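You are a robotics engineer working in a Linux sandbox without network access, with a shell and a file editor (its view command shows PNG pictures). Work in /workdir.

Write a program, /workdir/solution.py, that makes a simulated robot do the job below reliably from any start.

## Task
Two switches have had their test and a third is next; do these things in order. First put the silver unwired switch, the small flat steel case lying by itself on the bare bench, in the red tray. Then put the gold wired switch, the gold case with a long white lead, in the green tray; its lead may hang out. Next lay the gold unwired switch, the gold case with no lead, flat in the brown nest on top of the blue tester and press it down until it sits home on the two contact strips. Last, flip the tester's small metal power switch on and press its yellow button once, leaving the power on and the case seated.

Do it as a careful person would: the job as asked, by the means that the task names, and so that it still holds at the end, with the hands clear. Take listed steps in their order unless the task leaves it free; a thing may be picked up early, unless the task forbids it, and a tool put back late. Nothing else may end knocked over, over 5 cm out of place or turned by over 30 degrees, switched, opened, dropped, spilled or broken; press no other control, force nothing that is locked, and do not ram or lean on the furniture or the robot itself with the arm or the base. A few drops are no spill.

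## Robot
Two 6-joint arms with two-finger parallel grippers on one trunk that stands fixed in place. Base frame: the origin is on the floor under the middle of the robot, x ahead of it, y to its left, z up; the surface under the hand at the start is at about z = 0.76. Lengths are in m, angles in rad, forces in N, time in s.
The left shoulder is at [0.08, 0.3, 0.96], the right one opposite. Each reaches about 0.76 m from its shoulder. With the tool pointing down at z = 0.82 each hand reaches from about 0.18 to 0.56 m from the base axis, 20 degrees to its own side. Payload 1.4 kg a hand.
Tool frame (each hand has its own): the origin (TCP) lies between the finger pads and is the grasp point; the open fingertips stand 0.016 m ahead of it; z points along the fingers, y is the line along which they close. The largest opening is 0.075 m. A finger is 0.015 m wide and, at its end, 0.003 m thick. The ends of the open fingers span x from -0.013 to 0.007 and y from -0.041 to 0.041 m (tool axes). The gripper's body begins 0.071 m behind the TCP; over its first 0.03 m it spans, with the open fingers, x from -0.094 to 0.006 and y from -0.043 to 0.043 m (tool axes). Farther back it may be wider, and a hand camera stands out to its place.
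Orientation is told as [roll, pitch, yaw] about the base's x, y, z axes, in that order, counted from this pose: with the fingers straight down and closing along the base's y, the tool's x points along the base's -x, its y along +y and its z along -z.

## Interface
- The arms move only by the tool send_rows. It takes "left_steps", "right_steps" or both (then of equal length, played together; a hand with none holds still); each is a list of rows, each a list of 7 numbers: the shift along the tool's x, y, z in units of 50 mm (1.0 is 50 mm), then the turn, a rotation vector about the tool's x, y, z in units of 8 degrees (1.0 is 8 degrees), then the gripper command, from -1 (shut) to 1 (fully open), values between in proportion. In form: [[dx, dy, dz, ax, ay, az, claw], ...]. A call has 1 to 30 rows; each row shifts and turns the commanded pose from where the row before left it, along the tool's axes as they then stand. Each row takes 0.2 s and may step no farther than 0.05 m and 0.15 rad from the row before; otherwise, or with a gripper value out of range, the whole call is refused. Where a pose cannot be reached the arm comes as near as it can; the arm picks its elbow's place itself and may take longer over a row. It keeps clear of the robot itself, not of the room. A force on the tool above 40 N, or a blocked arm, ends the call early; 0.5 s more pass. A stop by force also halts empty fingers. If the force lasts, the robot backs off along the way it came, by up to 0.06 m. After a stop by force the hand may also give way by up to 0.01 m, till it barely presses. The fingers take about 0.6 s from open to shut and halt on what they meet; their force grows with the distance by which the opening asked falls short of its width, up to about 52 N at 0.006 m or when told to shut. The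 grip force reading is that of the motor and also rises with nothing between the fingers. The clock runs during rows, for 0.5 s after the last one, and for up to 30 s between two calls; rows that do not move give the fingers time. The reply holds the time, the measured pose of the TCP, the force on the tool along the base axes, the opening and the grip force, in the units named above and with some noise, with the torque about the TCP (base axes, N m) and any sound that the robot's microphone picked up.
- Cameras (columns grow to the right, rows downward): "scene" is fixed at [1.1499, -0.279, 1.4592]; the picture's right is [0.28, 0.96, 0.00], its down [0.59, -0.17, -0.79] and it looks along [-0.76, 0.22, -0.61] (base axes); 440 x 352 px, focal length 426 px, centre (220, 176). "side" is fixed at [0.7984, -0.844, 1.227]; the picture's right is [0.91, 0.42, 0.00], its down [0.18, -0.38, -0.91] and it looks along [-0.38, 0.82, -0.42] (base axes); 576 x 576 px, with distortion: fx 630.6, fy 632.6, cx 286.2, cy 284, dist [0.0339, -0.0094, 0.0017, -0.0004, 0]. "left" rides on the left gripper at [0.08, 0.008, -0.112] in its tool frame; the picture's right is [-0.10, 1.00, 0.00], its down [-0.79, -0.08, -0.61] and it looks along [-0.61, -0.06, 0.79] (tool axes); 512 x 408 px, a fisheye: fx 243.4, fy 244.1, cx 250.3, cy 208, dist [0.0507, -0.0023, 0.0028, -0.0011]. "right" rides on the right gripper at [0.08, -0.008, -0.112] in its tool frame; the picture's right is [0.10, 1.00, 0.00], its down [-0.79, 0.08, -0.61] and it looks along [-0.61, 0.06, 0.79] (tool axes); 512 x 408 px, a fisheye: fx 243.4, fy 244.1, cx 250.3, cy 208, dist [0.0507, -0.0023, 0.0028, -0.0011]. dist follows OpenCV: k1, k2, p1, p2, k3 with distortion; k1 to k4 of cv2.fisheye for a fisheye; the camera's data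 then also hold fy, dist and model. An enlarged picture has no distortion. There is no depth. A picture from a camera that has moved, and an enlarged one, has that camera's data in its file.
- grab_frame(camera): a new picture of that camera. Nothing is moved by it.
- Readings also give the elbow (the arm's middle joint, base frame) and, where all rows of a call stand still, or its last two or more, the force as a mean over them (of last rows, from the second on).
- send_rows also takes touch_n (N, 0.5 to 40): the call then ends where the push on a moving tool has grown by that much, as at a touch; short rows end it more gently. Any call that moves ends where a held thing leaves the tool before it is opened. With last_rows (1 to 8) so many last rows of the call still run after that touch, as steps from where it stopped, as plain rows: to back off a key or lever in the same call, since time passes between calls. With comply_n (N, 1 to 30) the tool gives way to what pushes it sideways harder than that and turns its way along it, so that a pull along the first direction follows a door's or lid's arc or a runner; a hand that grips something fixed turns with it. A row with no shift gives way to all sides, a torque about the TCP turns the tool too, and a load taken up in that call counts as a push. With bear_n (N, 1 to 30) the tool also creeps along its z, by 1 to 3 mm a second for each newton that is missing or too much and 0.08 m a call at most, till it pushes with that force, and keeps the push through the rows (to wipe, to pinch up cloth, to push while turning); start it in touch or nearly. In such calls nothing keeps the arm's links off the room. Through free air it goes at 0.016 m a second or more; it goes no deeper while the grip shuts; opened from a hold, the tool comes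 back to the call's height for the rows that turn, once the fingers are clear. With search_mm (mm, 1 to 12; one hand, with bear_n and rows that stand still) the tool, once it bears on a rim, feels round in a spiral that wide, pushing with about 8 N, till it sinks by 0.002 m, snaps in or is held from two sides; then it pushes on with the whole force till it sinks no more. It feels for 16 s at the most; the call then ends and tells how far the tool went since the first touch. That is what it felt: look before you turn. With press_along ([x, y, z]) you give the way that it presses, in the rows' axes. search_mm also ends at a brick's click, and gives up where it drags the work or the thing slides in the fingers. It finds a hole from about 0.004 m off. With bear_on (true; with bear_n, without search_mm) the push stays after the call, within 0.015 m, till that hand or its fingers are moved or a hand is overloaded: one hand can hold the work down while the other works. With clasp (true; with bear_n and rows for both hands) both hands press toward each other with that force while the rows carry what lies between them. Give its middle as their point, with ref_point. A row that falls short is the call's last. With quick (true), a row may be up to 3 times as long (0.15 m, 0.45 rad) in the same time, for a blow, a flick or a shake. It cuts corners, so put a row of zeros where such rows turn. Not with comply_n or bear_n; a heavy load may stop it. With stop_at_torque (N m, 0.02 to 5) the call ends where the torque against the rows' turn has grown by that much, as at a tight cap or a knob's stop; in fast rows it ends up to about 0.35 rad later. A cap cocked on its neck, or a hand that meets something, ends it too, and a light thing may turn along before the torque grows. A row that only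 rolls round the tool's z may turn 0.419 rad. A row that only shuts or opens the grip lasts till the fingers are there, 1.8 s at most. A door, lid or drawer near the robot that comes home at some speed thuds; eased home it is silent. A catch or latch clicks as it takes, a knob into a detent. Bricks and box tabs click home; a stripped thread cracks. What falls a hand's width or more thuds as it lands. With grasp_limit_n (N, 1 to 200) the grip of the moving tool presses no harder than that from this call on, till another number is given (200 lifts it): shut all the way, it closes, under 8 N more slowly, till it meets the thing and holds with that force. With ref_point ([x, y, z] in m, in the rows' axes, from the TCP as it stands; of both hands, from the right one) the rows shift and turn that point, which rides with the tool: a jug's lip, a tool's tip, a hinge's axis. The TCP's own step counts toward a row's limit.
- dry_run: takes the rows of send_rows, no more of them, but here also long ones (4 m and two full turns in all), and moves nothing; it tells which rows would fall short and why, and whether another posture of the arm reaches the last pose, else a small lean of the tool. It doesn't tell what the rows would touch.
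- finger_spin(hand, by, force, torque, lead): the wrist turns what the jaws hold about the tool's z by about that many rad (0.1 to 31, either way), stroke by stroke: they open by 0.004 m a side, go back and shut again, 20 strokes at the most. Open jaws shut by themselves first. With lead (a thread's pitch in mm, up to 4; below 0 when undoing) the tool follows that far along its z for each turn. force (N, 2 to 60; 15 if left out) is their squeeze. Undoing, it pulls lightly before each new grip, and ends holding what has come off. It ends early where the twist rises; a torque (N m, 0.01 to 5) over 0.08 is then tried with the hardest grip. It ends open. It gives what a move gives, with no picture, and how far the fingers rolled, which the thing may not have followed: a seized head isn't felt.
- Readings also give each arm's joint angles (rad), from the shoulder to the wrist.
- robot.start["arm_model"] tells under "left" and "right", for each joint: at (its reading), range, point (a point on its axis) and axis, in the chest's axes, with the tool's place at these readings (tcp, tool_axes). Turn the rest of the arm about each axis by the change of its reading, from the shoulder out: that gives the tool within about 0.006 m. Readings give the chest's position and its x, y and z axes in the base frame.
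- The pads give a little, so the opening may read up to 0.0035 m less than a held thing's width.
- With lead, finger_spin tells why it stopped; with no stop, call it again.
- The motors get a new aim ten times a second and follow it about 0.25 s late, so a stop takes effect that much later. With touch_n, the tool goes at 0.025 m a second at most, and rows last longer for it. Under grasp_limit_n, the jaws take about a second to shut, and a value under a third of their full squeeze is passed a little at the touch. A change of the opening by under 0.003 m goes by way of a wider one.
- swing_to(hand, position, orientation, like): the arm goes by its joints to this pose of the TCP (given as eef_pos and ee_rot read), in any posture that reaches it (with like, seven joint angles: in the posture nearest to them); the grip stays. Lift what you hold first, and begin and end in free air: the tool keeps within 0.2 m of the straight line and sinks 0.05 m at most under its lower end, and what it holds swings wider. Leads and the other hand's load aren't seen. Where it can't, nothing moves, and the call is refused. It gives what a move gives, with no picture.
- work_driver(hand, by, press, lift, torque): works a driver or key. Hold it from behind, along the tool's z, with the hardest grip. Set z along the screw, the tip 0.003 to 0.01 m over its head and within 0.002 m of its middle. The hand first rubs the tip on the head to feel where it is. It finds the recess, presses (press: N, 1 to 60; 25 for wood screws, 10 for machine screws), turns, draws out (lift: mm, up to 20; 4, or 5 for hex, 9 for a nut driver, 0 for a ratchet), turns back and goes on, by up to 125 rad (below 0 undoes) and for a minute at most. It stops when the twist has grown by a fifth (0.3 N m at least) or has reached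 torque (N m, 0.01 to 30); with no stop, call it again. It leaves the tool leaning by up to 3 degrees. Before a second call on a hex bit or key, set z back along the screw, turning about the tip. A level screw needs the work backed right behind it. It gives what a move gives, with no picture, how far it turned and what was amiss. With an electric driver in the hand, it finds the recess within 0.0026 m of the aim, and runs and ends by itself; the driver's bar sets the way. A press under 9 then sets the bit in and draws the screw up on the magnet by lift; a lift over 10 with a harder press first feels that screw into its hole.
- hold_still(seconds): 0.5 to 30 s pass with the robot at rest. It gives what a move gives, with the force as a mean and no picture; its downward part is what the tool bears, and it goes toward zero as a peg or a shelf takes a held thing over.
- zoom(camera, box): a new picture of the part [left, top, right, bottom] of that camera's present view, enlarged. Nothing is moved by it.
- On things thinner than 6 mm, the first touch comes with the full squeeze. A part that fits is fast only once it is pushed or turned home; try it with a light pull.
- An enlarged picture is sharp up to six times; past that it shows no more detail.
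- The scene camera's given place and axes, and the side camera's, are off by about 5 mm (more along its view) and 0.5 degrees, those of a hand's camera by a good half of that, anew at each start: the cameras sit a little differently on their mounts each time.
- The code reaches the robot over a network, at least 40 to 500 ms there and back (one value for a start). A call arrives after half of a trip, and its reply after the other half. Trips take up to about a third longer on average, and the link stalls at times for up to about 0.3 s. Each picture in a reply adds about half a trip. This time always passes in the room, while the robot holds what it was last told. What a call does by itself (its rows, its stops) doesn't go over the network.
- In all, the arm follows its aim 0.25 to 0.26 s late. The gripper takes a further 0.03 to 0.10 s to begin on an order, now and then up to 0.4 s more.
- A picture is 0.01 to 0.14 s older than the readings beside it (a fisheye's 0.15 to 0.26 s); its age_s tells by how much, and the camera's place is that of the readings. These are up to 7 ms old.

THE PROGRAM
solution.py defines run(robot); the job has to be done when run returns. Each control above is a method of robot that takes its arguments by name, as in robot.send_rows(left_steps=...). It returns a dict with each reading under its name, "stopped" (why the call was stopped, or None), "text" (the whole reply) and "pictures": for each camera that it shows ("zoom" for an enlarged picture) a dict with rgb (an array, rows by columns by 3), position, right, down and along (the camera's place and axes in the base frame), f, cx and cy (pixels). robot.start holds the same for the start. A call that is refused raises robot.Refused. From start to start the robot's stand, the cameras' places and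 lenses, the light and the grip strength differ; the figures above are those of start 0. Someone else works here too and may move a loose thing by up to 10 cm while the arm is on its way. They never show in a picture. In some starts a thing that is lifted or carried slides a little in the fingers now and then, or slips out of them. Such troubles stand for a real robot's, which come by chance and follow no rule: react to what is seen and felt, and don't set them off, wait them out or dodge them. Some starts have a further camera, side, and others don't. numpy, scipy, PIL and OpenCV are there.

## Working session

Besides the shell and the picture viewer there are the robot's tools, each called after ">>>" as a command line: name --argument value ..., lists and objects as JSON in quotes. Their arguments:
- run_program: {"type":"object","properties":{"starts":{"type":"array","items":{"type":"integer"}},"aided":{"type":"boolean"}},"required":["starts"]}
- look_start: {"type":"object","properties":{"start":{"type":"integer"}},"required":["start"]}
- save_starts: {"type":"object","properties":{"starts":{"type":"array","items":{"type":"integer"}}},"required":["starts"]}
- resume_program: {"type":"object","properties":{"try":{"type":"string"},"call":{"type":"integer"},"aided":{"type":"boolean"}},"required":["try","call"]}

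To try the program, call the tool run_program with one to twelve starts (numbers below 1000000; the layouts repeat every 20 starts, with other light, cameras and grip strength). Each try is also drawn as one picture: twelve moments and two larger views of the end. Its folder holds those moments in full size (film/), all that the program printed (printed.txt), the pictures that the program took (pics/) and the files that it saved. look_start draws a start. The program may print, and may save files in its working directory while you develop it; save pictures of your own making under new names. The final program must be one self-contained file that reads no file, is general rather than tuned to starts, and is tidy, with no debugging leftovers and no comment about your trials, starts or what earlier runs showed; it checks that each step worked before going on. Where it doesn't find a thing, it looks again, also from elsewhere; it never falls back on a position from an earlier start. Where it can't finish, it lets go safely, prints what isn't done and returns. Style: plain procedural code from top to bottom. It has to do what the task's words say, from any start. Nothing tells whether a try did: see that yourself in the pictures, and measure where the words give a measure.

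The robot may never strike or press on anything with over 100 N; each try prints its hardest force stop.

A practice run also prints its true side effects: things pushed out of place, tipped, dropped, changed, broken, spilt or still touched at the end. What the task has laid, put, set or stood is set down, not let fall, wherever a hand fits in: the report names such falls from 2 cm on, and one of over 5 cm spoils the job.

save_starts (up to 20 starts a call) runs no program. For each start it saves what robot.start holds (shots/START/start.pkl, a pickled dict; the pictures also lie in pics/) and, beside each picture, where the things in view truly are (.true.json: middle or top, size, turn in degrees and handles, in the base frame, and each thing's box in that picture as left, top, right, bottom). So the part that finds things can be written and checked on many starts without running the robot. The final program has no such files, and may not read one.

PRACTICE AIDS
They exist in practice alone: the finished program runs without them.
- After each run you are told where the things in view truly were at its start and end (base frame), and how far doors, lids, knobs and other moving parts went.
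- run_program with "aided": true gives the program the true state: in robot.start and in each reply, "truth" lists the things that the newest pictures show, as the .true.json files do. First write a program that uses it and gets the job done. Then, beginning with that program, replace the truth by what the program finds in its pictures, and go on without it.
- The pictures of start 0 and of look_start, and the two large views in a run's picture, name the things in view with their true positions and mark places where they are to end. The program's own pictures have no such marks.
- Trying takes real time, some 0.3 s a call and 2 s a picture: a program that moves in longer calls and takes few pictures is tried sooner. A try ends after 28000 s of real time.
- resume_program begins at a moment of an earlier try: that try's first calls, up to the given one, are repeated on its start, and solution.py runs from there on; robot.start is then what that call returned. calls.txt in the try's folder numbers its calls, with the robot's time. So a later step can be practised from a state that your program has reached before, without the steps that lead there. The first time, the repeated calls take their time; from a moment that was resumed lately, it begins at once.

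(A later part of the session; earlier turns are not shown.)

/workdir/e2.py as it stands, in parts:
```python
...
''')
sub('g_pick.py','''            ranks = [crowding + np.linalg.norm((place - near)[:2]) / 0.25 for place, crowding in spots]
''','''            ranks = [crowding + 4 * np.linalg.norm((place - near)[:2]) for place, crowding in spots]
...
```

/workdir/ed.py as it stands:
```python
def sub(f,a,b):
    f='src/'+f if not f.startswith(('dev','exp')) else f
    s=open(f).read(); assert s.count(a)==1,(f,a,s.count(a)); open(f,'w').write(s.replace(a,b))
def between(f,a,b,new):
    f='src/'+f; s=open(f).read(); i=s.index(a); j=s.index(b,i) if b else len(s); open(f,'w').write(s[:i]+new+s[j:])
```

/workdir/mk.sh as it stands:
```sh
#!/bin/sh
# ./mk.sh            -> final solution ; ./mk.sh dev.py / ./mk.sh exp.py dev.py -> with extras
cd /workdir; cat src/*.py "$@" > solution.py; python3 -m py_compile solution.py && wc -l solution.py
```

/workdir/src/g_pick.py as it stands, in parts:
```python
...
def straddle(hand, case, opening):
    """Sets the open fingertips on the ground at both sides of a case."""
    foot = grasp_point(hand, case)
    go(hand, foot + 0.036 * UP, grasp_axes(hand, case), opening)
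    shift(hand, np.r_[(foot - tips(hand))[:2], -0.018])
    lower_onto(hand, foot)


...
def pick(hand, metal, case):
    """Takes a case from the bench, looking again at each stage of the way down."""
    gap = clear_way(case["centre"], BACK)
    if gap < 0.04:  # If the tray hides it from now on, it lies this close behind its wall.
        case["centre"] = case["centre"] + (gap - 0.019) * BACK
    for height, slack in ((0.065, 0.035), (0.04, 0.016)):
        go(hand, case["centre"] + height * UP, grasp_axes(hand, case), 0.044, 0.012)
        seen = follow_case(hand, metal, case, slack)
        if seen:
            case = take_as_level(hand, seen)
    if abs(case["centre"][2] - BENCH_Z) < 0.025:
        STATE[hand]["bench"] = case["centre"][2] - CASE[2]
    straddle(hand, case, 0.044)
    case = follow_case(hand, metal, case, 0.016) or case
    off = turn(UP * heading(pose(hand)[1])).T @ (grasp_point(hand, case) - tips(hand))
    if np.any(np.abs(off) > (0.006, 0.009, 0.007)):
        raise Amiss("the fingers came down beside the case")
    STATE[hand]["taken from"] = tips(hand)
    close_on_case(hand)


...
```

>>> run_program --starts '[0,4,2,28]' --aided true

```text
start 0: the program ran to its end; ended at 414 s after 344 calls; force stops 0; side effects: spare doesn't lie flat; picture: runs/021_start0/film.png
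truly, at the start (base frame, m): unwired switch middle [0.55, -0.23, 0.764], turned -90.0 degrees; red parts tray top [0.43, -0.15, 0.763], turned -90.0 degrees; wired switch middle [0.57, -0.34, 0.764], turned -90.0 degrees; green parts tray top [0.43, -0.4, 0.763], turned -90.0 degrees; unwired switch middle [0.51, 0.23, 0.764], turned -90.0 degrees; tester nest top [0.65, 0.232, 0.83], turned -90.0 degrees; tester power switch middle [0.643, 0.107, 0.839], turned to -18.0 degrees (shut -18.0, open 18.0); test button middle [0.647, 0.16, 0.827], slid to -0.0 (shut 0.0, open 0.004); parts tray middle [0.43, -0.4, 0.78], turned -90.0 degrees; parts tray middle [0.43, -0.15, 0.78], turned -90.0 degrees; wired switch middle [0.464, 0.549, 0.843], turned -47.0 degrees; cooling fan switch middle [0.66, -0.186, 0.852], turned to -18.0 degrees (shut -18.0, open 18.0); steel case middle [0.417, 0.581, 0.764], turned -110.0 degrees; switch lead middle [0.699, -0.241, 0.812]; heat dial middle [0.664, -0.131, 0.845], turned to 0.0 degrees (shut 0.0, open 180.0); wired switch middle [0.477, 0.6, 0.805], turned -159.0 degrees
truly, at the end (base frame, m): unwired switch middle [0.432, -0.148, 0.768], turned -90.0 degrees; red parts tray top [0.431, -0.149, 0.763], turned -91.0 degrees; wired switch middle [0.43, -0.403, 0.774], turned -102.0 degrees; green parts tray top [0.429, -0.402, 0.763], turned -88.0 degrees; unwired switch middle [0.646, 0.242, 0.841], turned -69.0 degrees; tester nest top [0.65, 0.232, 0.83], turned -90.0 degrees; tester power switch middle [0.643, 0.107, 0.839], turned to -18.0 degrees (shut -18.0, open 18.0); test button middle [0.647, 0.16, 0.827], slid to -0.0 (shut 0.0, open 0.004); parts tray middle [0.429, -0.402, 0.78], turned -88.0 degrees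; switch lead middle [0.571, -0.315, 0.823]; parts tray middle [0.431, -0.149, 0.78], turned -91.0 degrees; wired switch middle [0.464, 0.549, 0.843], turned -47.0 degrees; cooling fan switch middle [0.66, -0.186, 0.852], turned to -18.0 degrees (shut -18.0, open 18.0); heat dial middle [0.664, -0.131, 0.845], turned to 0.0 degrees (shut 0.0, open 180.0); wired switch middle [0.477, 0.6, 0.805], turned -159.0 degrees; switch bunch middle [0.623, 0.53, 0.789], turned -90.0 degrees
truly, parts that move: tester power switch turns from -18 (shut) to 18 (open) degrees: -18 at the start, -18 to -18 on the way, -18 at the end; test button slides from 0 (shut) to 4 (open) mm: -0 at the start, -0 to -0 on the way, -0 at the end; cooling fan switch turns from -18 (shut) to 18 (open) degrees: -18 at the start, -18 to -18 on the way, -18 at the end; heat dial turns from 0 (shut) to 180 (open) degrees: 0 at the start, 0 to 0 on the way, 0 at the end
put_in_tray: the case slipped out of the fingers
put_in_tray: the case slipped out of the fingers
seat_in_nest: the case slipped out of the fingers
seat_in_nest: the case is no longer where it was
seat_in_nest: the case is no longer where it was
seat_in_nest: the case is no longer where it was
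seat_in_nest: the case is no longer where it was
seat_in_nest: the case is no longer where it was
Not done: gold unwired switch seated in the nest; power switch on; yellow button pressed

start 4: the program ran to its end; ended at 556 s after 451 calls; force stops 0; side effects: none; picture: runs/021_start4/film.png
truly, at the start (base frame, m): unwired switch middle [0.55, -0.13, 0.764], turned -90.0 degrees; red parts tray top [0.43, -0.05, 0.763], turned -90.0 degrees; wired switch middle [0.57, -0.24, 0.764], turned -90.0 degrees; green parts tray top [0.43, -0.3, 0.763], turned -90.0 degrees; unwired switch middle [0.51, 0.33, 0.764], turned -90.0 degrees; tester nest top [0.65, 0.332, 0.83], turned -90.0 degrees; tester power switch middle [0.643, 0.207, 0.839], turned to -18.0 degrees (shut -18.0, open 18.0); test button middle [0.647, 0.26, 0.827], slid to -0.0 (shut 0.0, open 0.004); parts tray middle [0.43, -0.3, 0.78], turned -90.0 degrees; parts tray middle [0.43, -0.05, 0.78], turned -90.0 degrees; cooling fan switch middle [0.66, -0.086, 0.852], turned to -18.0 degrees (shut -18.0, open 18.0); switch lead middle [0.699, -0.141, 0.812]; wired switch middle [0.464, 0.649, 0.843], turned -47.0 degrees; heat dial middle [0.664, -0.031, 0.845], turned to 0.0 degrees (shut 0.0, open 180.0); switch bunch middle [0.623, 0.63, 0.789], turned -90.0 degrees; switch bunch middle [0.686, 0.582, 0.805], turned -90.0 degrees
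truly, at the end (base frame, m): unwired switch middle [0.419, -0.048, 0.768], turned -89.0 degrees; red parts tray top [0.429, -0.047, 0.763], turned -90.0 degrees; wired switch middle [0.396, -0.296, 0.769], turned -108.0 degrees; green parts tray top [0.437, -0.293, 0.763], turned -90.0 degrees; unwired switch middle [0.653, 0.333, 0.834], turned -91.0 degrees; tester nest top [0.65, 0.332, 0.83], turned -90.0 degrees; tester power switch middle [0.651, 0.207, 0.839], turned to 17.8 degrees (shut -18.0, open 18.0); test button middle [0.647, 0.26, 0.827], slid to -0.0 (shut 0.0, open 0.004); parts tray middle [0.437, -0.293, 0.78], turned -90.0 degrees; switch lead middle [0.552, -0.237, 0.792]; parts tray middle [0.429, -0.047, 0.78], turned -90.0 degrees; cooling fan switch middle [0.66, -0.086, 0.852], turned to -18.0 degrees (shut -18.0, open 18.0); wired switch middle [0.464, 0.649, 0.843], turned -47.0 degrees; heat dial middle [0.664, -0.031, 0.845], turned to 0.0 degrees (shut 0.0, open 180.0); switch bunch middle [0.623, 0.63, 0.789], turned -90.0 degrees; switch bunch middle [0.686, 0.582, 0.805], turned -90.0 degrees
truly, parts that move: tester power switch turns from -18 (shut) to 18 (open) degrees: -18 at the start, -18 to 17.8 on the way, 17.8 at the end; test button slides from 0 (shut) to 4 (open) mm: -0 at the start, -0 to 4 on the way, -0 at the end; cooling fan switch turns from -18 (shut) to 18 (open) degrees: -18 at the start, -18 to -18 on the way, -18 at the end; heat dial turns from 0 (shut) to 180 (open) degrees: 0 at the start, 0 to 0 on the way, 0 at the end; top drawer slides from 0 (shut) to 315 (open) mm: 0 at the start, 0 to 0 on the way, 0 at the end; mains isolator knob turns from 0 (shut) to 90 (open) degrees: 90 at the start, 90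 to 90 on the way, 90 at the end
put_in_tray: the case is no longer where it was
put_in_tray: the case is no longer where it was
put_in_tray: the case is not seen in the green tray

start 2: the program ran to its end; ended at 297 s after 247 calls; force stops 0; side effects: wired switch was let fall 4 cm into its place; picture: runs/021_start2/film.png
truly, at the start (base frame, m): unwired switch middle [0.5, -0.13, 0.764], turned -90.0 degrees; red parts tray top [0.38, -0.05, 0.763], turned -90.0 degrees; wired switch middle [0.52, -0.24, 0.764], turned -90.0 degrees; green parts tray top [0.38, -0.3, 0.763], turned -90.0 degrees; unwired switch middle [0.46, 0.33, 0.764], turned -90.0 degrees; tester nest top [0.6, 0.332, 0.83], turned -90.0 degrees; tester power switch middle [0.593, 0.207, 0.839], turned to -18.0 degrees (shut -18.0, open 18.0); test button middle [0.597, 0.26, 0.827], slid to -0.0 (shut 0.0, open 0.004); parts tray middle [0.38, -0.3, 0.78], turned -90.0 degrees; parts tray middle [0.38, -0.05, 0.78], turned -90.0 degrees; cooling fan switch middle [0.61, -0.086, 0.852], turned to -18.0 degrees (shut -18.0, open 18.0); switch lead middle [0.649, -0.141, 0.812]; heat dial middle [0.614, -0.031, 0.845], turned to 0.0 degrees (shut 0.0, open 180.0); wired switch middle [0.414, 0.649, 0.843], turned -47.0 degrees; switch bunch middle [0.636, 0.582, 0.805], turned -90.0 degrees; switch bunch middle [0.573, 0.63, 0.789], turned -90.0 degrees
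truly, at the end (base frame, m): unwired switch middle [0.376, -0.053, 0.768], turned -87.0 degrees; red parts tray top [0.382, -0.049, 0.763], turned -90.0 degrees; wired switch middle [0.45, -0.274, 0.764], turned -87.0 degrees; green parts tray top [0.38, -0.3, 0.763], turned -90.0 degrees; unwired switch middle [0.46, 0.33, 0.764], turned -90.0 degrees; tester nest top [0.6, 0.332, 0.83], turned -90.0 degrees; tester power switch middle [0.593, 0.207, 0.839], turned to -18.0 degrees (shut -18.0, open 18.0); test button middle [0.597, 0.26, 0.827], slid to -0.0 (shut 0.0, open 0.004); parts tray middle [0.38, -0.3, 0.78], turned -90.0 degrees; switch lead middle [0.591, -0.18, 0.809]; parts tray middle [0.382, -0.049, 0.78], turned -90.0 degrees; cooling fan switch middle [0.61, -0.086, 0.852], turned to -18.0 degrees (shut -18.0, open 18.0); heat dial middle [0.614, -0.031, 0.845], turned to 0.0 degrees (shut 0.0, open 180.0); wired switch middle [0.414, 0.649, 0.843], turned -47.0 degrees; switch bunch middle [0.636, 0.582, 0.805], turned -90.0 degrees; switch bunch middle [0.573, 0.63, 0.789], turned -90.0 degrees
truly, parts that move: tester power switch turns from -18 (shut) to 18 (open) degrees: -18 at the start, -18 to -18 on the way, -18 at the end; test button slides from 0 (shut) to 4 (open) mm: -0 at the start, -0 to -0 on the way, -0 at the end; cooling fan switch turns from -18 (shut) to 18 (open) degrees: -18 at the start, -18 to -18 on the way, -18 at the end; heat dial turns from 0 (shut) to 180 (open) degrees: 0 at the start, 0 to 0 on the way, 0 at the end
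put_in_tray: the case slipped out of the fingers
put_in_tray: the case slipped out of the fingers
put_in_tray: the fingers came down beside the case
put_in_tray: the fingers came down beside the case
put_in_tray: the fingers came down beside the case
put_in_tray: the fingers came down beside the case
put_in_tray: the fingers came down beside the case
Not done: gold wired switch in the green tray; gold unwired switch seated in the nest; power switch on; yellow button pressed

start 28: the program ran to its end; ended at 443 s after 373 calls; force stops 0; side effects: none; picture: runs/021_start28/film.png
truly, at the start (base frame, m): unwired switch middle [0.55, -0.18, 0.764], turned -90.0 degrees; red parts tray top [0.43, -0.1, 0.763], turned -90.0 degrees; wired switch middle [0.57, -0.29, 0.764], turned -90.0 degrees; green parts tray top [0.43, -0.35, 0.763], turned -90.0 degrees; unwired switch middle [0.51, 0.28, 0.764], turned -90.0 degrees; tester nest top [0.65, 0.282, 0.83], turned -90.0 degrees; tester power switch middle [0.643, 0.157, 0.839], turned to -18.0 degrees (shut -18.0, open 18.0); test button middle [0.647, 0.21, 0.827], slid to -0.0 (shut 0.0, open 0.004); parts tray middle [0.43, -0.35, 0.78], turned -90.0 degrees; parts tray middle [0.43, -0.1, 0.78], turned -90.0 degrees; wired switch middle [0.464, 0.599, 0.843], turned -47.0 degrees; cooling fan switch middle [0.66, -0.136, 0.852], turned to -18.0 degrees (shut -18.0, open 18.0); switch lead middle [0.699, -0.191, 0.812]; heat dial middle [0.664, -0.081, 0.845], turned to 0.0 degrees (shut 0.0, open 180.0); steel case middle [0.417, 0.631, 0.764], turned -110.0 degrees; switch bunch middle [0.623, 0.58, 0.789], turned -90.0 degrees
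truly, at the end (base frame, m): unwired switch middle [0.413, -0.102, 0.768], turned -88.0 degrees; red parts tray top [0.419, -0.106, 0.763], turned -93.0 degrees; wired switch middle [0.43, -0.351, 0.772], turned -93.0 degrees; green parts tray top [0.432, -0.35, 0.763], turned -90.0 degrees; unwired switch middle [0.65, 0.283, 0.834], turned -91.0 degrees; tester nest top [0.65, 0.282, 0.83], turned -90.0 degrees; tester power switch middle [0.651, 0.157, 0.839], turned to 18.0 degrees (shut -18.0, open 18.0); test button middle [0.647, 0.21, 0.827], slid to -0.0 (shut 0.0, open 0.004); parts tray middle [0.432, -0.35, 0.78], turned -90.0 degrees; switch lead middle [0.567, -0.255, 0.824]; parts tray middle [0.419, -0.106, 0.78], turned -93.0 degrees; cooling fan switch middle [0.66, -0.136, 0.852], turned to -18.0 degrees (shut -18.0, open 18.0); wired switch middle [0.464, 0.599, 0.843], turned -47.0 degrees; heat dial middle [0.664, -0.081, 0.845], turned to 0.0 degrees (shut 0.0, open 180.0); switch bunch middle [0.623, 0.58, 0.789], turned -90.0 degrees; switch bunch middle [0.686, 0.532, 0.805], turned -90.0 degrees
truly, parts that move: tester power switch turns from -18 (shut) to 18 (open) degrees: -18 at the start, -18 to 18 on the way, 18 at the end; test button slides from 0 (shut) to 4 (open) mm: -0 at the start, -0 to 4 on the way, -0 at the end; cooling fan switch turns from -18 (shut) to 18 (open) degrees: -18 at the start, -18 to -18 on the way, -18 at the end; heat dial turns from 0 (shut) to 180 (open) degrees: 0 at the start, 0 to 0 on the way, 0 at the end
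put_in_tray: the case slipped out of the fingers
put_in_tray: the fingers came down beside the case
put_in_tray: the case slipped out of the fingers
put_in_tray: the fingers came down beside the case
seat_in_nest: the case slipped out of the fingers
```

```bash
cd /workdir && awk '/SLIP \[.g/{f=1} f' runs/021_start0/dev.txt | head -60 | cut -c1-170
```

```text
### SLIP ['g', 'lay_in_nest', 'go', None]
  194 l t=262.9 p=[645.2 225.4 901.2] r=[ -0.1 -45.1  -0.8] F=[-4.4  0.5 -0. ] w=27.1 
  195 l t=265.4 p=[645.2 225.3 901.2] r=[ -0.1 -45.1  -0.8] F=[-4.8  0.4 -0. ] w=0.6 
! lay_in_nest the case slipped out of the fingers
! seat_in_nest the case slipped out of the fingers
> back_off left
> find_tester
  196 l t=267.7 p=[528.5 199.5 936.2] r=[  0.1 -24.2  -0.1] F=[ 5.8 -0.8 -0.4] w=0.6 
  197 grab_frame #50 unw[646, 242, 841] y-69 t94
= spot_tester <[650.9 222.8 838.7] [-0.5 -0.1 -1.4] support=0.70>
= take_as_level <[650.7 223.6 838.7] [-0.  -0.  -1.4] support=0.70>
> seat_in_nest
  198 l t=270.2 p=[639.9 222.5 908.1] r=[ -0.9 -44.   -1. ] F=[-8.   0.9 -0.4] w=40.2 
  199 l t=271.5 p=[644.4 223.5 896.6] r=[ -0.9 -44.2  -1. ] F=[-4.5  0.2  0.5] w=40.2 
  200 grab_frame #51 unw[646, 242, 841] y-69 t94
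> see_on_tester [0. 0. 0.]
  201 zoom #52 unw[646, 242, 841] y-69 t94
  202 grab_frame #53 unw[646, 242, 841] y-69 t94
= fit_case None
= is_seated False
> take_gold_case
> find_case left gold False
  203 l t=274.5 p=[626.8 225.8 933.6] r=[ -1.3 -47.5   0.2] F=[ 7.9 -0.9  0.9] w=40.2 
  204 grab_frame #54 unw[646, 242, 841] y-69 t94
  205 zoom #55 unw[646, 242, 841] y-69 t94
= fit_case None
  206 zoom #56 unw[646, 242, 841] y-69 t94
= fit_case <[701.3 251.  841.8] [ 0.  -4.7 -2.1] support=0.69 match=0.66>
  207 zoom #57 unw[646, 242, 841] y-69 t94
= fit_case None
  208 l t=278.2 p=[553.7 222.9 941.6] r=[ -0.4 -31.1   0.2] F=[ 1.   0.6 -2.2] w=40.2 
  209 grab_frame #58 unw[646, 242, 841] y-69 t94
  210 zoom #59 unw[646, 242, 841] y-69 t94
= fit_case None
  211 zoom #60 unw[646, 242, 841] y-69 t94
= fit_case <[696.9 246.  841.8] [-0.4 -4.6 -2.3] support=0.69 match=0.64>
  212 zoom #61 unw[646, 242, 841] y-69 t94
= fit_case None
  213 l t=282.2 p=[471.9 247.  951.1] r=[ -0.9 -26.1   0.7] F=[ 1.8 -1.4 -0. ] w=40.2 
  214 grab_frame #62 unw[646, 242, 841] y-69 t94
  215 zoom #63 unw[646, 242, 841] y-69 t94
= fit_case None
  216 l t=285.5 p=[463.6 101.6 953.8] r=[ -1.6 -25.9   0.3] F=[-2.9  2.4 -1.3] w=40.2 
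  217 grab_frame #64 unw[646, 242, 841] y-69 t94
  218 zoom #65 unw[646, 242, 841] y-69 t94
= fit_case <[624.2 199.9 841.8] [2.6 2.6 1.7] support=0.61 match=0.62>
= find_case <[624.3 199.9 841.8] [2.6 2.6 1.7] support=0.61 match=0.62>
> pick_from_tester [-26.3 -32.5   0.7]
  219 l t=289.2 p=[614.7 198.1 898.9] r=[ -0.1 -40.   -0.8] F=[-4.7  0.8 -0.1] w=40.2 
  220 grab_frame #66 unw[646, 242, 841] y-69 t94
> see_on_tester [-26.3 -32.5   0.7]
  221 zoom #67 unw[646, 242, 841] y-69 t94
  222 grab_frame #68 unw[646, 242, 841] y-69 t94
= fit_case None
! pick_from_tester the case is no longer where it was
! take_gold_case the case is no longer where it was
! seat_in_nest the case is no longer where it was
> back_off left
  223 l t=291.9 p=[614.8 198.2 898.8] r=[ -0.1 -40.   -0.8] F=[-3.4  0.5  0.2] w=40.2 
> find_tester
```

```bash
cd /workdir && grep -n -B22 "! pick the fingers came" runs/021_start28/dev.txt | grep -v " r t=" | cut -c1-150; grep -n -B6 "! pick the fingers came" runs/021_start28/dev.txt | grep " r t=" | cut -c1-150; echo; grep -n -B25 "! pick the fingers came" runs/021_start2/dev.txt | head -27 | cut -c1-150
```

```text
78-= find_case <[ 510.4 -148.5  774.7] [-2.  20.3 -0.3] support=0.70 match=0.55>
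79-> pick right silver <[ 510.4 -148.5  774.7] [-2.  20.3 -0.3] support=0.70 match=0.55>
81-  49 zoom #16 unw[511, -152, 764] y-91 t0 wir[570, -290, 764] y-90 t0
82-= fit_case None
84-  51 zoom #17 unw[511, -152, 764] y-91 t0 wir[570, -290, 764] y-90 t0
85-= fit_case None
88-> lower_onto right [ 495.9 -148.5  770.7]
98-  63 zoom #18 unw[511, -152, 764] y-91 t0 wir[570, -290, 764] y-90 t0
99-= fit_case None
100:! pick the fingers came down beside the case
--
235-= find_case <[ 530.8 -302.7  771.3] [-0.4  3.1  2.6] support=0.98 match=0.86>
236-> pick right gold <[ 530.8 -302.7  771.3] [-0.4  3.1  2.6] support=0.98 match=0.86>
238-  150 zoom #39 unw[413, -102, 768] y-88 t0 wir[528, -303, 764] y-86 t1
239-= fit_case <[ 534.2 -302.   762.6] [-0.9  2.1  2.7] support=0.98 match=0.86>
240-= take_as_level <[ 537.5 -300.5  762.8] [-0.   0.   2.7] support=0.98 match=0.86>
242-  152 zoom #40 unw[413, -102, 768] y-88 t0 wir[528, -303, 764] y-86 t1
243-= fit_case None
246-> lower_onto right [ 540.  -300.4  758.8]
255-  163 zoom #41 unw[413, -102, 768] y-88 t0 wir[528, -303, 764] y-86 t1
256-= fit_case None
257:! pick the fingers came down beside the case
94-  59 r t=71.6 p=[ 497.2 -148.5  781.3] r=[  2.5 -11.6  -1.3] F=[-1.7 -0.5  2.1] w=43.9 
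95-  60 r t=72.8 p=[ 497.3 -149.2  779.4] r=[  2.4 -11.6  -1.3] F=[-1.9 -0.3  3.6] w=43.9 
96-  61 r t=74.0 p=[ 497.2 -148.8  779.1] r=[  2.4 -11.5  -1.3] F=[-4.6 -1.4  4.5] w=43.9 
97-  62 r t=75.2 p=[ 497.2 -148.   779.2] r=[  2.4 -11.6  -1.2] F=[4.8 1.4 5.3] w=43.9 
251-  159 r t=192.3 p=[ 535.  -300.4  785.2] r=[  0.2 -31.8   2.4] F=[-1.2 -0.6  2.2] w=43.5 
252-  160 r t=193.5 p=[ 535.3 -300.6  784.2] r=[  0.2 -31.8   2.3] F=[-1.7 -0.4  4.9] w=43.7 
253-  161 r t=194.7 p=[ 535.3 -300.6  783.8] r=[  0.2 -31.8   2.3] F=[-2.6 -0.5  6.6] w=43.7 
254-  162 r t=195.9 p=[ 535.4 -300.6  783.9] r=[  0.2 -31.9   2.3] F=[1.8 0.1 6.3] w=43.7 

200-  129 r t=157.5 p=[ 409.3 -274.6  944.5] r=[ -2.2 -16.4   1.6] F=[-4.6 -1.2 -2. ] w=0.7 
201-  130 grab_frame #32 unw[376, -53, 768] y-87 t0 wir[451, -273, 765] y-85 t8
202-  131 zoom #33 unw[376, -53, 768] y-87 t0 wir[451, -273, 765] y-85 t8
203-= fit_case None
204-  132 r t=161.4 p=[ 437.8 -273.5  947.9] r=[ -2.9 -17.   64.5] F=[-2.9  0.1 -1.1] w=0.7 
205-  133 grab_frame #34 unw[376, -53, 768] y-87 t0 wir[451, -273, 765] y-85 t8
206-  134 zoom #35 unw[376, -53, 768] y-87 t0 wir[451, -273, 765] y-85 t8
207-= fit_case <[ 463.  -226.6  688.8] [-1.1  0.1  4.6] support=0.68 match=0.67>
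208-= find_case <[ 448.6 -258.6  758.7] [-1.1  0.1  4.6] support=0.68 match=0.67>
209-> pick right gold <[ 448.6 -258.6  758.7] [-1.1  0.1  4.6] support=0.68 match=0.67>
210-  135 r t=165.1 p=[ 462.  -257.5  841.9] r=[-1.4  1.3  6.8] F=[-7.4 -1.2 -0.4] w=44.4 
211-  136 zoom #36 unw[376, -53, 768] y-87 t0 wir[451, -273, 765] y-85 t8
212-= fit_case None
213-  137 r t=166.9 p=[ 464.7 -258.2  818.1] r=[-2.   1.3  5.9] F=[-0.9 -0.3  2.3] w=44.4 
214-  138 zoom #37 unw[376, -53, 768] y-87 t0 wir[451, -273, 765] y-85 t8
215-= fit_case None
216-  139 r t=168.5 p=[ 464.1 -258.3  806. ] r=[-2.   1.2  5.8] F=[0.1 0.3 1.7] w=44.4 
217-  140 r t=169.7 p=[ 465.1 -258.4  787.9] r=[-2.   1.3  5.8] F=[-1.2 -0.   1.5] w=44.4 
218-> lower_onto right [ 462.1 -258.4  754.7]
219-  141 r t=170.9 p=[ 465.9 -257.9  784.4] r=[-2.   1.1  5.9] F=[1.5 0.1 2.1] w=44.4 
220-  142 r t=172.0 p=[ 465.4 -258.4  784.1] r=[-2.   1.1  5.8] F=[3.  0.5 3.9] w=44.4 
221-  143 r t=173.2 p=[ 465.3 -258.2  784. ] r=[-2.1  1.1  5.8] F=[4.2 0.7 6.4] w=44.4 
222-  144 r t=174.4 p=[ 465.3 -258.3  784. ] r=[-2.1  1.1  5.8] F=[4.1 0.4 5.6] w=44.4 
223-  145 zoom #38 unw[376, -53, 768] y-87 t0 wir[451, -273, 764] y-85 t1
224-= fit_case None
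225:! pick the fingers came down beside the case
--
```

```bash
cd /workdir && cat > e3.py <<'E'
from ed import *
sub('g_pick.py','''    straddle(hand, case, 0.044)
''','''    straddle(hand, case, 0.044 if seen else 0.07)
''')
sub('g_pick.py','''    """Takes a case from the bench, looking again at each stage of the way down."""
''','''    """Takes a case from the bench, looking again at each stage of the way down.

    The fingers come down wider open round one that a tray hides.
    """
''')
E
python3 e3.py && ./mk.sh inj.py dev.py
```

```text
1418 solution.py
```

>>> run_program --starts '[2,28]' --aided true

```text
start 2: the program ran to its end; ended at 538 s after 460 calls; force stops 0; side effects: none; picture: runs/022_start2/film.png
truly, at the start (base frame, m): unwired switch middle [0.5, -0.13, 0.764], turned -90.0 degrees; red parts tray top [0.38, -0.05, 0.763], turned -90.0 degrees; wired switch middle [0.52, -0.24, 0.764], turned -90.0 degrees; green parts tray top [0.38, -0.3, 0.763], turned -90.0 degrees; unwired switch middle [0.46, 0.33, 0.764], turned -90.0 degrees; tester nest top [0.6, 0.332, 0.83], turned -90.0 degrees; tester power switch middle [0.593, 0.207, 0.839], turned to -18.0 degrees (shut -18.0, open 18.0); test button middle [0.597, 0.26, 0.827], slid to -0.0 (shut 0.0, open 0.004); parts tray middle [0.38, -0.3, 0.78], turned -90.0 degrees; parts tray middle [0.38, -0.05, 0.78], turned -90.0 degrees; cooling fan switch middle [0.61, -0.086, 0.852], turned to -18.0 degrees (shut -18.0, open 18.0); switch lead middle [0.649, -0.141, 0.812]; heat dial middle [0.614, -0.031, 0.845], turned to 0.0 degrees (shut 0.0, open 180.0); wired switch middle [0.414, 0.649, 0.843], turned -47.0 degrees; switch bunch middle [0.636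, 0.582, 0.805], turned -90.0 degrees; switch bunch middle [0.573, 0.63, 0.789], turned -90.0 degrees
truly, at the end (base frame, m): unwired switch middle [0.378, -0.054, 0.768], turned -90.0 degrees; red parts tray top [0.381, -0.05, 0.763], turned -90.0 degrees; wired switch middle [0.359, -0.3, 0.771], turned -98.0 degrees; green parts tray top [0.372, -0.299, 0.763], turned -87.0 degrees; unwired switch middle [0.491, 0.334, 0.769], turned -84.0 degrees; tester nest top [0.6, 0.332, 0.83], turned -90.0 degrees; tester power switch middle [0.593, 0.207, 0.839], turned to -18.0 degrees (shut -18.0, open 18.0); test button middle [0.597, 0.26, 0.827], slid to -0.0 (shut 0.0, open 0.004); parts tray middle [0.372, -0.299, 0.78], turned -87.0 degrees; switch lead middle [0.502, -0.217, 0.822]; parts tray middle [0.381, -0.05, 0.78], turned -90.0 degrees; cooling fan switch middle [0.61, -0.086, 0.852], turned to -18.0 degrees (shut -18.0, open 18.0); wired switch middle [0.414, 0.649, 0.843], turned -47.0 degrees; heat dial middle [0.614, -0.031, 0.845], turned to 0.0 degrees (shut 0.0, open 180.0); switch bunch middle [0.636, 0.582, 0.805], turned -90.0 degrees; switch bunch middle [0.573, 0.63, 0.789], turned -90.0 degrees
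truly, parts that move: tester power switch turns from -18 (shut) to 18 (open) degrees: -18 at the start, -18 to -18 on the way, -18 at the end; test button slides from 0 (shut) to 4 (open) mm: -0 at the start, -0 to -0 on the way, -0 at the end; cooling fan switch turns from -18 (shut) to 18 (open) degrees: -18 at the start, -18 to -18 on the way, -18 at the end; heat dial turns from 0 (shut) to 180 (open) degrees: 0 at the start, 0 to 0 on the way, 0 at the end
put_in_tray: the case slipped out of the fingers
put_in_tray: the case slipped out of the fingers
put_in_tray: the fingers came down beside the case
put_in_tray: the fingers came down beside the case
put_in_tray: the fingers came down beside the case
seat_in_nest: the case slipped out of the fingers
seat_in_nest: the fingers came down beside the case
seat_in_nest: the case is no longer where it was
seat_in_nest: the case hung askew in the fingers
seat_in_nest: the case is no longer where it was
seat_in_nest: the case is no longer where it was
Not done: gold unwired switch seated in the nest; power switch on; yellow button pressed

start 28: the program ran to its end; ended at 199 s after 157 calls; force stops 1, the hardest at 40 N; side effects: spare was dropped, not set down; unwired switch was let fall 6 cm into its place; picture: runs/022_start28/film.png
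truly, at the start (base frame, m): unwired switch middle [0.55, -0.18, 0.764], turned -90.0 degrees; red parts tray top [0.43, -0.1, 0.763], turned -90.0 degrees; wired switch middle [0.57, -0.29, 0.764], turned -90.0 degrees; green parts tray top [0.43, -0.35, 0.763], turned -90.0 degrees; unwired switch middle [0.51, 0.28, 0.764], turned -90.0 degrees; tester nest top [0.65, 0.282, 0.83], turned -90.0 degrees; tester power switch middle [0.643, 0.157, 0.839], turned to -18.0 degrees (shut -18.0, open 18.0); test button middle [0.647, 0.21, 0.827], slid to -0.0 (shut 0.0, open 0.004); parts tray middle [0.43, -0.35, 0.78], turned -90.0 degrees; parts tray middle [0.43, -0.1, 0.78], turned -90.0 degrees; wired switch middle [0.464, 0.599, 0.843], turned -47.0 degrees; cooling fan switch middle [0.66, -0.136, 0.852], turned to -18.0 degrees (shut -18.0, open 18.0); switch lead middle [0.699, -0.191, 0.812]; heat dial middle [0.664, -0.081, 0.845], turned to 0.0 degrees (shut 0.0, open 180.0); steel case middle [0.417, 0.631, 0.764], turned -110.0 degrees; switch bunch middle [0.623, 0.58, 0.789], turned -90.0 degrees
truly, at the end (base frame, m): unwired switch middle [0.509, -0.15, 0.764], turned -89.0 degrees; red parts tray top [0.43, -0.1, 0.763], turned -90.0 degrees; wired switch middle [0.57, -0.29, 0.764], turned -90.0 degrees; green parts tray top [0.43, -0.35, 0.763], turned -90.0 degrees; unwired switch middle [0.51, 0.28, 0.764], turned -90.0 degrees; tester nest top [0.65, 0.282, 0.83], turned -90.0 degrees; tester power switch middle [0.643, 0.157, 0.839], turned to -18.0 degrees (shut -18.0, open 18.0); test button middle [0.647, 0.21, 0.827], slid to -0.0 (shut 0.0, open 0.004); cooling fan switch middle [0.66, -0.136, 0.852], turned to -18.0 degrees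 (shut -18.0, open 18.0); heat dial middle [0.664, -0.081, 0.845], turned to 0.0 degrees (shut 0.0, open 180.0); parts tray middle [0.43, -0.1, 0.78], turned -90.0 degrees; switch lead middle [0.699, -0.191, 0.812]; parts tray middle [0.43, -0.35, 0.78], turned -90.0 degrees; wired switch middle [0.464, 0.599, 0.843], turned -47.0 degrees; mains cable middle [0.905, -0.187, 0.768]; switch bunch middle [0.623, 0.58, 0.789], turned -90.0 degrees
truly, parts that move: tester power switch turns from -18 (shut) to 18 (open) degrees: -18 at the start, -18 to -18 on the way, -18 at the end; test button slides from 0 (shut) to 4 (open) mm: -0 at the start, -0 to -0 on the way, -0 at the end; cooling fan switch turns from -18 (shut) to 18 (open) degrees: -18 at the start, -18 to -18 on the way, -18 at the end; heat dial turns from 0 (shut) to 180 (open) degrees: 0 at the start, 0 to 0 on the way, 0 at the end
put_in_tray: the case slipped out of the fingers
put_in_tray: the case is no longer where it was
put_in_tray: the fingers came down beside the case
put_in_tray: the fingers did not close on the case
put_in_tray: the fingers did not close on the case
put_in_tray: the fingers did not close on the case
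Not done: silver unwired switch in the red tray; gold wired switch in the green tray; gold unwired switch seated in the nest; power switch on; yellow button pressed
withdraw: the right hand was stopped: stopped in row 2 (right hand): the force on the tool passed its limit at 40 N (the readings are from after the stop); the commanded pose is now the measured one
```

```bash
cd /workdir
awk '/SLIP/{f=1} f' runs/022_start28/dev.txt | grep -v "grab_frame\|spot_tray\|> find_tray\|> put_in_tray\|! put_in_tray" | sed 's/ wir\[.*//' | cut -c1-200 | sed -n '1,200p' | grep -v "^  [0-9]* r t=.* 7[89][0-9]\.[0-9 ]*\] r" | tail -n 110
```

```text
  56 r t=73.1 p=[ 495.6 -156.5  952.9] r=[  3.2 -28.2  -2.3] F=[-6.8 -2.3 -1.9] w=44.2 
  58 zoom #20 unw[509, -150, 764] y-89 t0
= fit_case None
  59 r t=77.3 p=[ 515.7 -159.9  946.5] r=[  3.3 -32.6  61.2] F=[-7.  -0.4 -2.1] w=44.2 
  61 zoom #22 unw[509, -150, 764] y-89 t0
= fit_case <[ 521.1 -153.5  765.4] [-1.6 -1.2 -0.2] support=0.92 match=0.81>
= find_case <[ 519.2 -158.3  774.8] [-1.6 -1.2 -0.2] support=0.92 match=0.81>
> pick right silver <[ 519.2 -158.3  774.8] [-1.6 -1.2 -0.2] support=0.92 match=0.81>
  62 r t=81.3 p=[ 520.5 -159.9  856.5] r=[  3.  -15.1  -1.1] F=[-3.6 -1.6 -0.2] w=44.2 
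  63 zoom #23 unw[509, -150, 764] y-89 t0
= fit_case <[ 515.5 -142.4  760.2] [-4.   9.5  1.6] support=0.66 match=0.55>
= take_as_level <[ 531.2 -135.5  762.2] [-0.   0.   1.6] support=0.66 match=0.55>
  64 r t=83.3 p=[ 526.  -135.1  814.3] r=[ -1.7 -22.4   1. ] F=[4.1 1.3 0.3] w=44.2 
  65 zoom #24 unw[509, -150, 764] y-89 t0
= fit_case None
  66 r t=84.9 p=[ 529.  -135.2  812.6] r=[ -1.4 -23.3   0.7] F=[-1.6 -0.8  1.1] w=70.0 
  67 r t=86.1 p=[ 531.6 -134.1  800. ] r=[ -1.1 -23.9   0.6] F=[-1.4 -0.7  2.6] w=70.0 
> lower_onto right [ 533.7 -135.4  758.2]
  75 zoom #25 unw[509, -150, 764] y-89 t0
= fit_case None
! pick the fingers came down beside the case
> back_off right
  77 r t=98.0 p=[ 523.8 -137.1  817.2] r=[ -1.6 -22.6   0.8] F=[ 1.1  0.4 -2.4] w=70.0 
  78 r t=99.4 p=[ 523.2 -137.5  841.5] r=[ -1.7 -22.4   0.8] F=[-0.3 -0.2 -2.8] w=70.0 
  79 r t=101.2 p=[ 522.7 -137.8  893.3] r=[ -1.8 -22.3   0.8] F=[ 0.8  0.4 -2.9] w=70.0 
  80 r t=103.4 p=[404.2 -88.4 950.3] r=[ -1.1 -18.4  -0.7] F=[4.5 2.4 1. ] w=70.0 
= find_tray <[469.9 -75.  758.2] [ 0.   0.  -4.5] whole=1.00>
> find_case right silver False
  82 r t=105.7 p=[ 494.1 -159.7  954. ] r=[ -1.6 -18.5  -1.2] F=[-8.4 -2.4 -2.9] w=70.0 
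  84 zoom #28 unw[509, -150, 764] y-89 t0
= fit_case <[ 545.2 -133.4  770.5] [ 4.9 27.8  2.5] support=0.98 match=0.62>
= find_case <[ 550.7 -132.3  762.2] [ 4.9 27.8  2.5] support=0.98 match=0.62>
> pick right silver <[ 550.7 -132.3  762.2] [ 4.9 27.8  2.5] support=0.98 match=0.62>
  85 r t=108.9 p=[ 538.4 -134.4  844.1] r=[ -1.6 -13.1   0.2] F=[-8.1 -3.5 -0.8] w=44.0 
  86 zoom #29 unw[509, -150, 764] y-89 t0
= fit_case <[ 525.7 -136.2  762.8] [ 3.8 14.6  0.7] support=0.87 match=0.76>
  87 r t=110.7 p=[ 539.  -131.9  821.4] r=[ -1.7 -12.8   0.7] F=[ 0.9 -0.2  1.8] w=44.0 
  88 zoom #30 unw[509, -150, 764] y-89 t0
= fit_case <[ 523.  -137.2  762.1] [3.  7.9 0.3] support=0.77 match=0.68>
  89 r t=112.3 p=[ 539.6 -131.   811.5] r=[ -1.3 -12.5   0.7] F=[-0.  -0.2  1.5] w=69.9 
> lower_onto right [ 542.2 -132.2  758.2]
  97 zoom #31 unw[509, -150, 764] y-89 t0
= fit_case None
  98 r t=125.1 p=[ 543.4 -125.7  779.7] r=[  0.5 -13.2   0.7] F=[-1.9 -0.4  3.4] w=0.1 
! pick the fingers did not close on the case
> back_off right
  99 r t=126.9 p=[ 535.2 -130.7  813.4] r=[ -1.1 -10.7   0.9] F=[ 1.1  0.3 -2.5] w=0.1 
  100 r t=128.3 p=[ 537.  -130.   840.5] r=[ -1.  -11.1   0.9] F=[-2.5 -0.3 -2.1] w=0.1 
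  101 r t=130.1 p=[ 571.  -117.9  912.9] r=[  2.4 -20.6   0. ] F=[-6.4 -2.2 -1.8] w=0.1 
  102 r t=132.3 p=[420.1 -86.1 947.4] r=[-5.5 -7.6  0.1] F=[9.3 5.1 2.2] w=0.1 
  103 r t=133.7 p=[448.9 -74.7 947.6] r=[ -1.4 -17.9  -1. ] F=[6.2 3.4 2.5] w=0.1 
= find_tray <[461.  -76.6 758.2] [ 0.   0.  -2.9] whole=0.81>
> find_case right silver False
  105 r t=135.8 p=[ 523.5 -133.2  951.8] r=[ -1.3 -24.1  -0.7] F=[-5.8 -1.9 -1.3] w=0.1 
  107 zoom #34 unw[509, -150, 764] y-89 t0
= fit_case <[ 542.1 -132.2  767.8] [ 2.9 17.4  0.4] support=0.98 match=0.77>
= find_case <[ 545.4 -131.9  762.2] [ 2.9 17.4  0.4] support=0.98 match=0.77>
> pick right silver <[ 545.4 -131.9  762.2] [ 2.9 17.4  0.4] support=0.98 match=0.77>
  108 r t=138.5 p=[ 533.8 -129.   843.3] r=[ -1.6 -10.   -0.8] F=[-11.4  -3.5  -2. ] w=44.1 
  109 zoom #35 unw[509, -150, 764] y-89 t0
= fit_case <[ 527.6 -138.6  762.7] [ 2.  15.2 -0.4] support=0.95 match=0.77>
  110 r t=140.0 p=[ 532.6 -132.1  819.4] r=[-1.6 -9.1 -0.6] F=[3.6 1.8 1.6] w=44.1 
  111 zoom #36 unw[509, -150, 764] y-89 t0
= fit_case <[ 523.7 -140.   762.9] [ 2.7  0.9 -1. ] support=0.80 match=0.64>
  112 r t=141.6 p=[ 534.8 -131.6  811.7] r=[-1.5 -9.4 -0.7] F=[-0.9  0.1  0.8] w=70.1 
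> lower_onto right [ 534.9 -131.9  758.2]
  121 zoom #37 unw[509, -150, 764] y-89 t0
= fit_case None
  122 r t=155.5 p=[ 536.9 -126.   779.1] r=[  0.5 -10.5  -1. ] F=[-0.5  0.4  3.4] w=0.0 
! pick the fingers did not close on the case
> back_off right
  123 r t=157.3 p=[ 533.6 -129.6  827.2] r=[-0.8 -9.4 -0.8] F=[-8.  -2.9 -1.1] w=0.0 
  124 r t=158.5 p=[ 534.3 -129.3  838. ] r=[-0.7 -9.6 -0.8] F=[-3.7 -0.9 -0.6] w=0.0 
  125 r t=159.9 p=[ 568.6 -117.2  895.9] r=[  2.7 -18.5  -1.6] F=[-7.7 -1.3 -1.1] w=0.0  right hand out of reach, approached as far as the arm can: row 4 (row 4: joint 4 at its end (1 is at the should
  126 r t=162.1 p=[409.4 -88.  941.2] r=[-6.3 -5.7  0.4] F=[9.6 5.6 2.4] w=0.0 
  127 r t=163.7 p=[440.6 -75.7 952.3] r=[ -0.8 -18.9  -1.2] F=[4.7 2.6 1. ] w=0.0 
= find_tray <[463.7 -76.8 758.2] [ 0.   0.  -3.4] whole=0.92>
> find_case right silver False
  129 r t=165.7 p=[ 520.8 -132.   956.4] r=[ -1.  -24.4  -1.1] F=[-5.3 -2.  -1.7] w=0.0 
  131 zoom #40 unw[509, -150, 764] y-89 t0
= fit_case <[ 543.  -131.9  768. ] [ 2.9 18.9  0.4] support=0.98 match=0.73>
= find_case <[ 546.5 -131.7  762.2] [ 2.9 18.9  0.4] support=0.98 match=0.73>
> pick right silver <[ 546.5 -131.7  762.2] [ 2.9 18.9  0.4] support=0.98 match=0.73>
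  132 r t=168.6 p=[ 536.7 -129.9  843.5] r=[-1.7 -9.9 -0.9] F=[-10.6  -3.1  -1.2] w=44.5 
  133 zoom #41 unw[509, -150, 764] y-89 t0
= fit_case <[ 528.4 -138.3  762.7] [ 1.9 11.4 -0.3] support=0.95 match=0.78>
  134 r t=170.2 p=[ 529.8 -133.7  802.9] r=[-2.5 -7.2 -0.6] F=[11.6  5.1 -0.9] w=44.5 
  135 r t=171.3 p=[ 538.1 -131.   825.9] r=[ -1.1 -10.1  -0.8] F=[ 7.1  3.2 -0.2] w=44.5 
  136 zoom #42 unw[509, -150, 764] y-89 t0
= fit_case <[ 526.1 -139.5  763. ] [ 2.4 12.7 -0.7] support=0.82 match=0.63>
  137 r t=173.0 p=[ 537.8 -131.2  817.8] r=[ -1.1 -10.   -0.5] F=[-0.6  0.2  0.6] w=70.0 
  138 r t=174.2 p=[ 538.4 -131.1  800.6] r=[ -1.  -10.2  -0.6] F=[2.2 1.1 1.3] w=70.0 
> lower_onto right [ 538.  -131.7  758.2]
  147 zoom #43 unw[509, -150, 764] y-89 t0
= fit_case None
  148 r t=188.3 p=[ 539.6 -128.2  779.6] r=[  0.2 -10.8  -0.8] F=[-0.5  0.3  2.4] w=0.0 
! pick the fingers did not close on the case
> back_off right
  149 r t=190.1 p=[ 534.5 -131.5  819.5] r=[-0.9 -9.3 -0.6] F=[-0.8  0.  -2. ] w=0.0 
  150 r t=191.5 p=[ 533.9 -131.3  838.3] r=[-0.9 -9.4 -0.6] F=[-1.9 -0.8 -1.8] w=0.0 
> withdraw left
  151 l t=192.9 p=[395.4 301.9 907.7] r=[-0.1  0.8  0. ] F=[ 0.8 -0.3 -2.2] w=0.2 
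  152 l t=194.9 p=[399.8 300.4 961.6] r=[  0.  -23.2  -0.2] F=[3.8 1.  1. ] w=0.2 
> withdraw right
  153 r t=196.4 p=[ 571.1 -118.   900.5] r=[  2.9 -19.4  -1.5] F=[-6.5 -3.  -2.9] w=0.0  right hand out of reach, approached as far as the arm can: row 4 (row 4: joint 4 at its end (1 is at the should
  154 r t=197.2 p=[ 562.1 -121.4  883.4] r=[  1.7 -16.3  -1.1] F=[-11.9  -4.5  -6.9] w=0.0  right hand out of reach, approached as far as the arm can: row 1 (row 1: the arm can't take that pose from t
  155 r t=198.2 p=[ 557.7 -122.6  865.1] r=[  1.  -14.3  -0.9] F=[ 9.2  3.  -0.7] w=0.0 stopped in row 2 (right hand): the force on the tool passed its limit at 40 N (the readings are from after the s
! withdraw the right hand was stopped: stopped in row 2 (right hand): the force on the tool passed its limit at 40 N (the readings are from after the stop); the commanded pose is now the measured one
  157 zoom #45 unw[509, -150, 764] y-89 t0
offsets [-1.4 -0.7  5.9][0. 0. 0.] [ 0.3 -5.  -3.5][-1.7 -5.5 -0.6]
```

```bash
cd /workdir && awk '/SLIP \[.g/{f=1} f' runs/022_start2/dev.txt | grep -v "grab_frame\| l t=\|^! seat\|^! take\|^> take\|^> seat" | cut -c1-120 | head -48; echo; awk '/SLIP \[.w/{f=1} /seat_in_nest/{f=0} f' runs/022_start2/dev.txt | grep "^> pick\|^! pick\|lower_onto\|^= take\|^= find_tray" | cut -c1-120;  awk '/SLIP \[.w/{f=1} /seat_in_nest/{f=0} f' runs/022_start2/dev.txt | grep -B3 "^! pick" | grep "r t=\|zoom" | cut -c1-130
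```

```text
### SLIP ['g', 'lay_in_nest', 'go', None]
! lay_in_nest the case slipped out of the fingers
> back_off left
> find_tester
= spot_tester <[599.9 328.7 831.5] [-0.3 -0.2 -0.5] support=0.83>
= take_as_level <[599.5 329.3 831.2] [-0.  -0.  -0.5] support=0.83>
> see_on_tester [0. 0. 0.]
  283 zoom #76 unw[491, 331, 769] y-92 t90
= fit_case <[598.7 335.1 830.9] [-1.1 25.2 -3.3] support=0.67 match=0.81>
= see_on_tester <[-4.   0.5  4. ] [-1.3 25.8 -2.9] >
= is_seated False
> find_case left gold False
  287 zoom #79 unw[491, 331, 769] y-92 t90
= fit_case None
  288 zoom #80 unw[491, 331, 769] y-92 t90
= fit_case None
  289 zoom #81 unw[491, 331, 769] y-92 t90
= fit_case None
  292 zoom #83 unw[491, 331, 769] y-92 t90
= fit_case None
  293 zoom #84 unw[491, 331, 769] y-92 t90
= fit_case None
  296 zoom #86 unw[491, 331, 769] y-92 t90
= fit_case None
  297 zoom #87 unw[491, 331, 769] y-92 t90
= fit_case None
  300 zoom #89 unw[491, 331, 769] y-92 t90
= fit_case None
  301 zoom #90 unw[491, 331, 769] y-92 t90
= fit_case None
  304 zoom #92 unw[491, 331, 769] y-92 t90
= fit_case None
  305 zoom #93 unw[491, 331, 769] y-92 t90
= fit_case None
  308 zoom #95 unw[491, 331, 769] y-92 t90
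= fit_case <[493.8 331.6 768.8] [21.5  5.7 18.4] support=0.87 match=0.57>
= has_lead False
= find_case <[502.2 334.3 759.9] [21.5  5.7 18.4] support=0.87 match=0.57>
> pick left gold <[502.2 334.3 759.9] [21.5  5.7 18.4] support=0.87 match=0.57>
  310 zoom #96 unw[491, 331, 769] y-92 t90
= fit_case <[488.4 334.4 770.7] [12.2  3.   9.8] support=0.75 match=0.59>
= take_as_level <[488.4 334.4 770.7] [12.2  3.   9.8] support=0.75 match=0.59>
  312 zoom #97 unw[491, 331, 769] y-92 t90
= fit_case <[500.1 333.8 758.3] [3.3 5.9 1.4] support=0.82 match=0.69>
= take_as_level <[507.5 329.8 760.2] [0.  0.  1.4] support=0.82 match=0.69>
> lower_onto left [510.  329.9 756.2]
  322 zoom #98 unw[491, 331, 769] y-92 t90
= fit_case <[499.7 331.  769.7] [-4.9  0.5 -5.6] support=0.84 match=0.58>

= find_tray <[ 387.  -299.7  754.4] [0.  0.  2.3] whole=1.00>
> pick right gold <[ 448.9 -256.8  758.4] [-0.  -0.5  3.9] support=0.69 match=0.65>
> lower_onto right [ 462.4 -256.6  754.4]
! pick the fingers came down beside the case
= find_tray <[ 386.9 -301.7  754.4] [0. 0. 2.] whole=0.92>
> pick right gold <[ 449.2 -257.4  758.4] [-0.1 -1.4  3.8] support=0.72 match=0.71>
> lower_onto right [ 462.7 -257.3  754.4]
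! pick the fingers came down beside the case
= find_tray <[ 387.  -301.2  754.4] [0.  0.  2.2] whole=0.92>
> pick right gold <[ 449.4 -257.4  758.4] [ 0.2 -0.7  3.8] support=0.72 match=0.70>
> lower_onto right [ 460.9 -257.2  754.4]
! pick the fingers came down beside the case
= find_tray <[ 387.1 -301.2  754.4] [0.  0.  2.1] whole=0.92>
> pick right gold <[ 449.6 -258.3  758.4] [-0.3 -1.   3.4] support=0.79 match=0.72>
> lower_onto right [ 461.1 -258.1  754.4]
> lower_onto right [ 374.5 -302.5  757.4]
  147 r t=176.8 p=[ 464.7 -256.4  778.1] r=[-2.   1.9  4.9] F=[5.2 0.1 4.5] w=69.6 
  148 zoom #39 unw[378, -54, 768] y-90 t0 wir[451, -271, 765] y-86 t8
  172 r t=207.2 p=[ 464.4 -257.   777.8] r=[-2.   1.   4.6] F=[5.9 0.4 5.4] w=69.8 
  173 zoom #47 unw[378, -54, 768] y-90 t0 wir[451, -271, 765] y-86 t8
  196 r t=236.2 p=[ 463.8 -257.1  777.7] r=[-2.   1.8  4.9] F=[2.4 0.2 4.7] w=70.6 
  197 zoom #55 unw[378, -54, 768] y-90 t0 wir[451, -271, 765] y-86 t8
```

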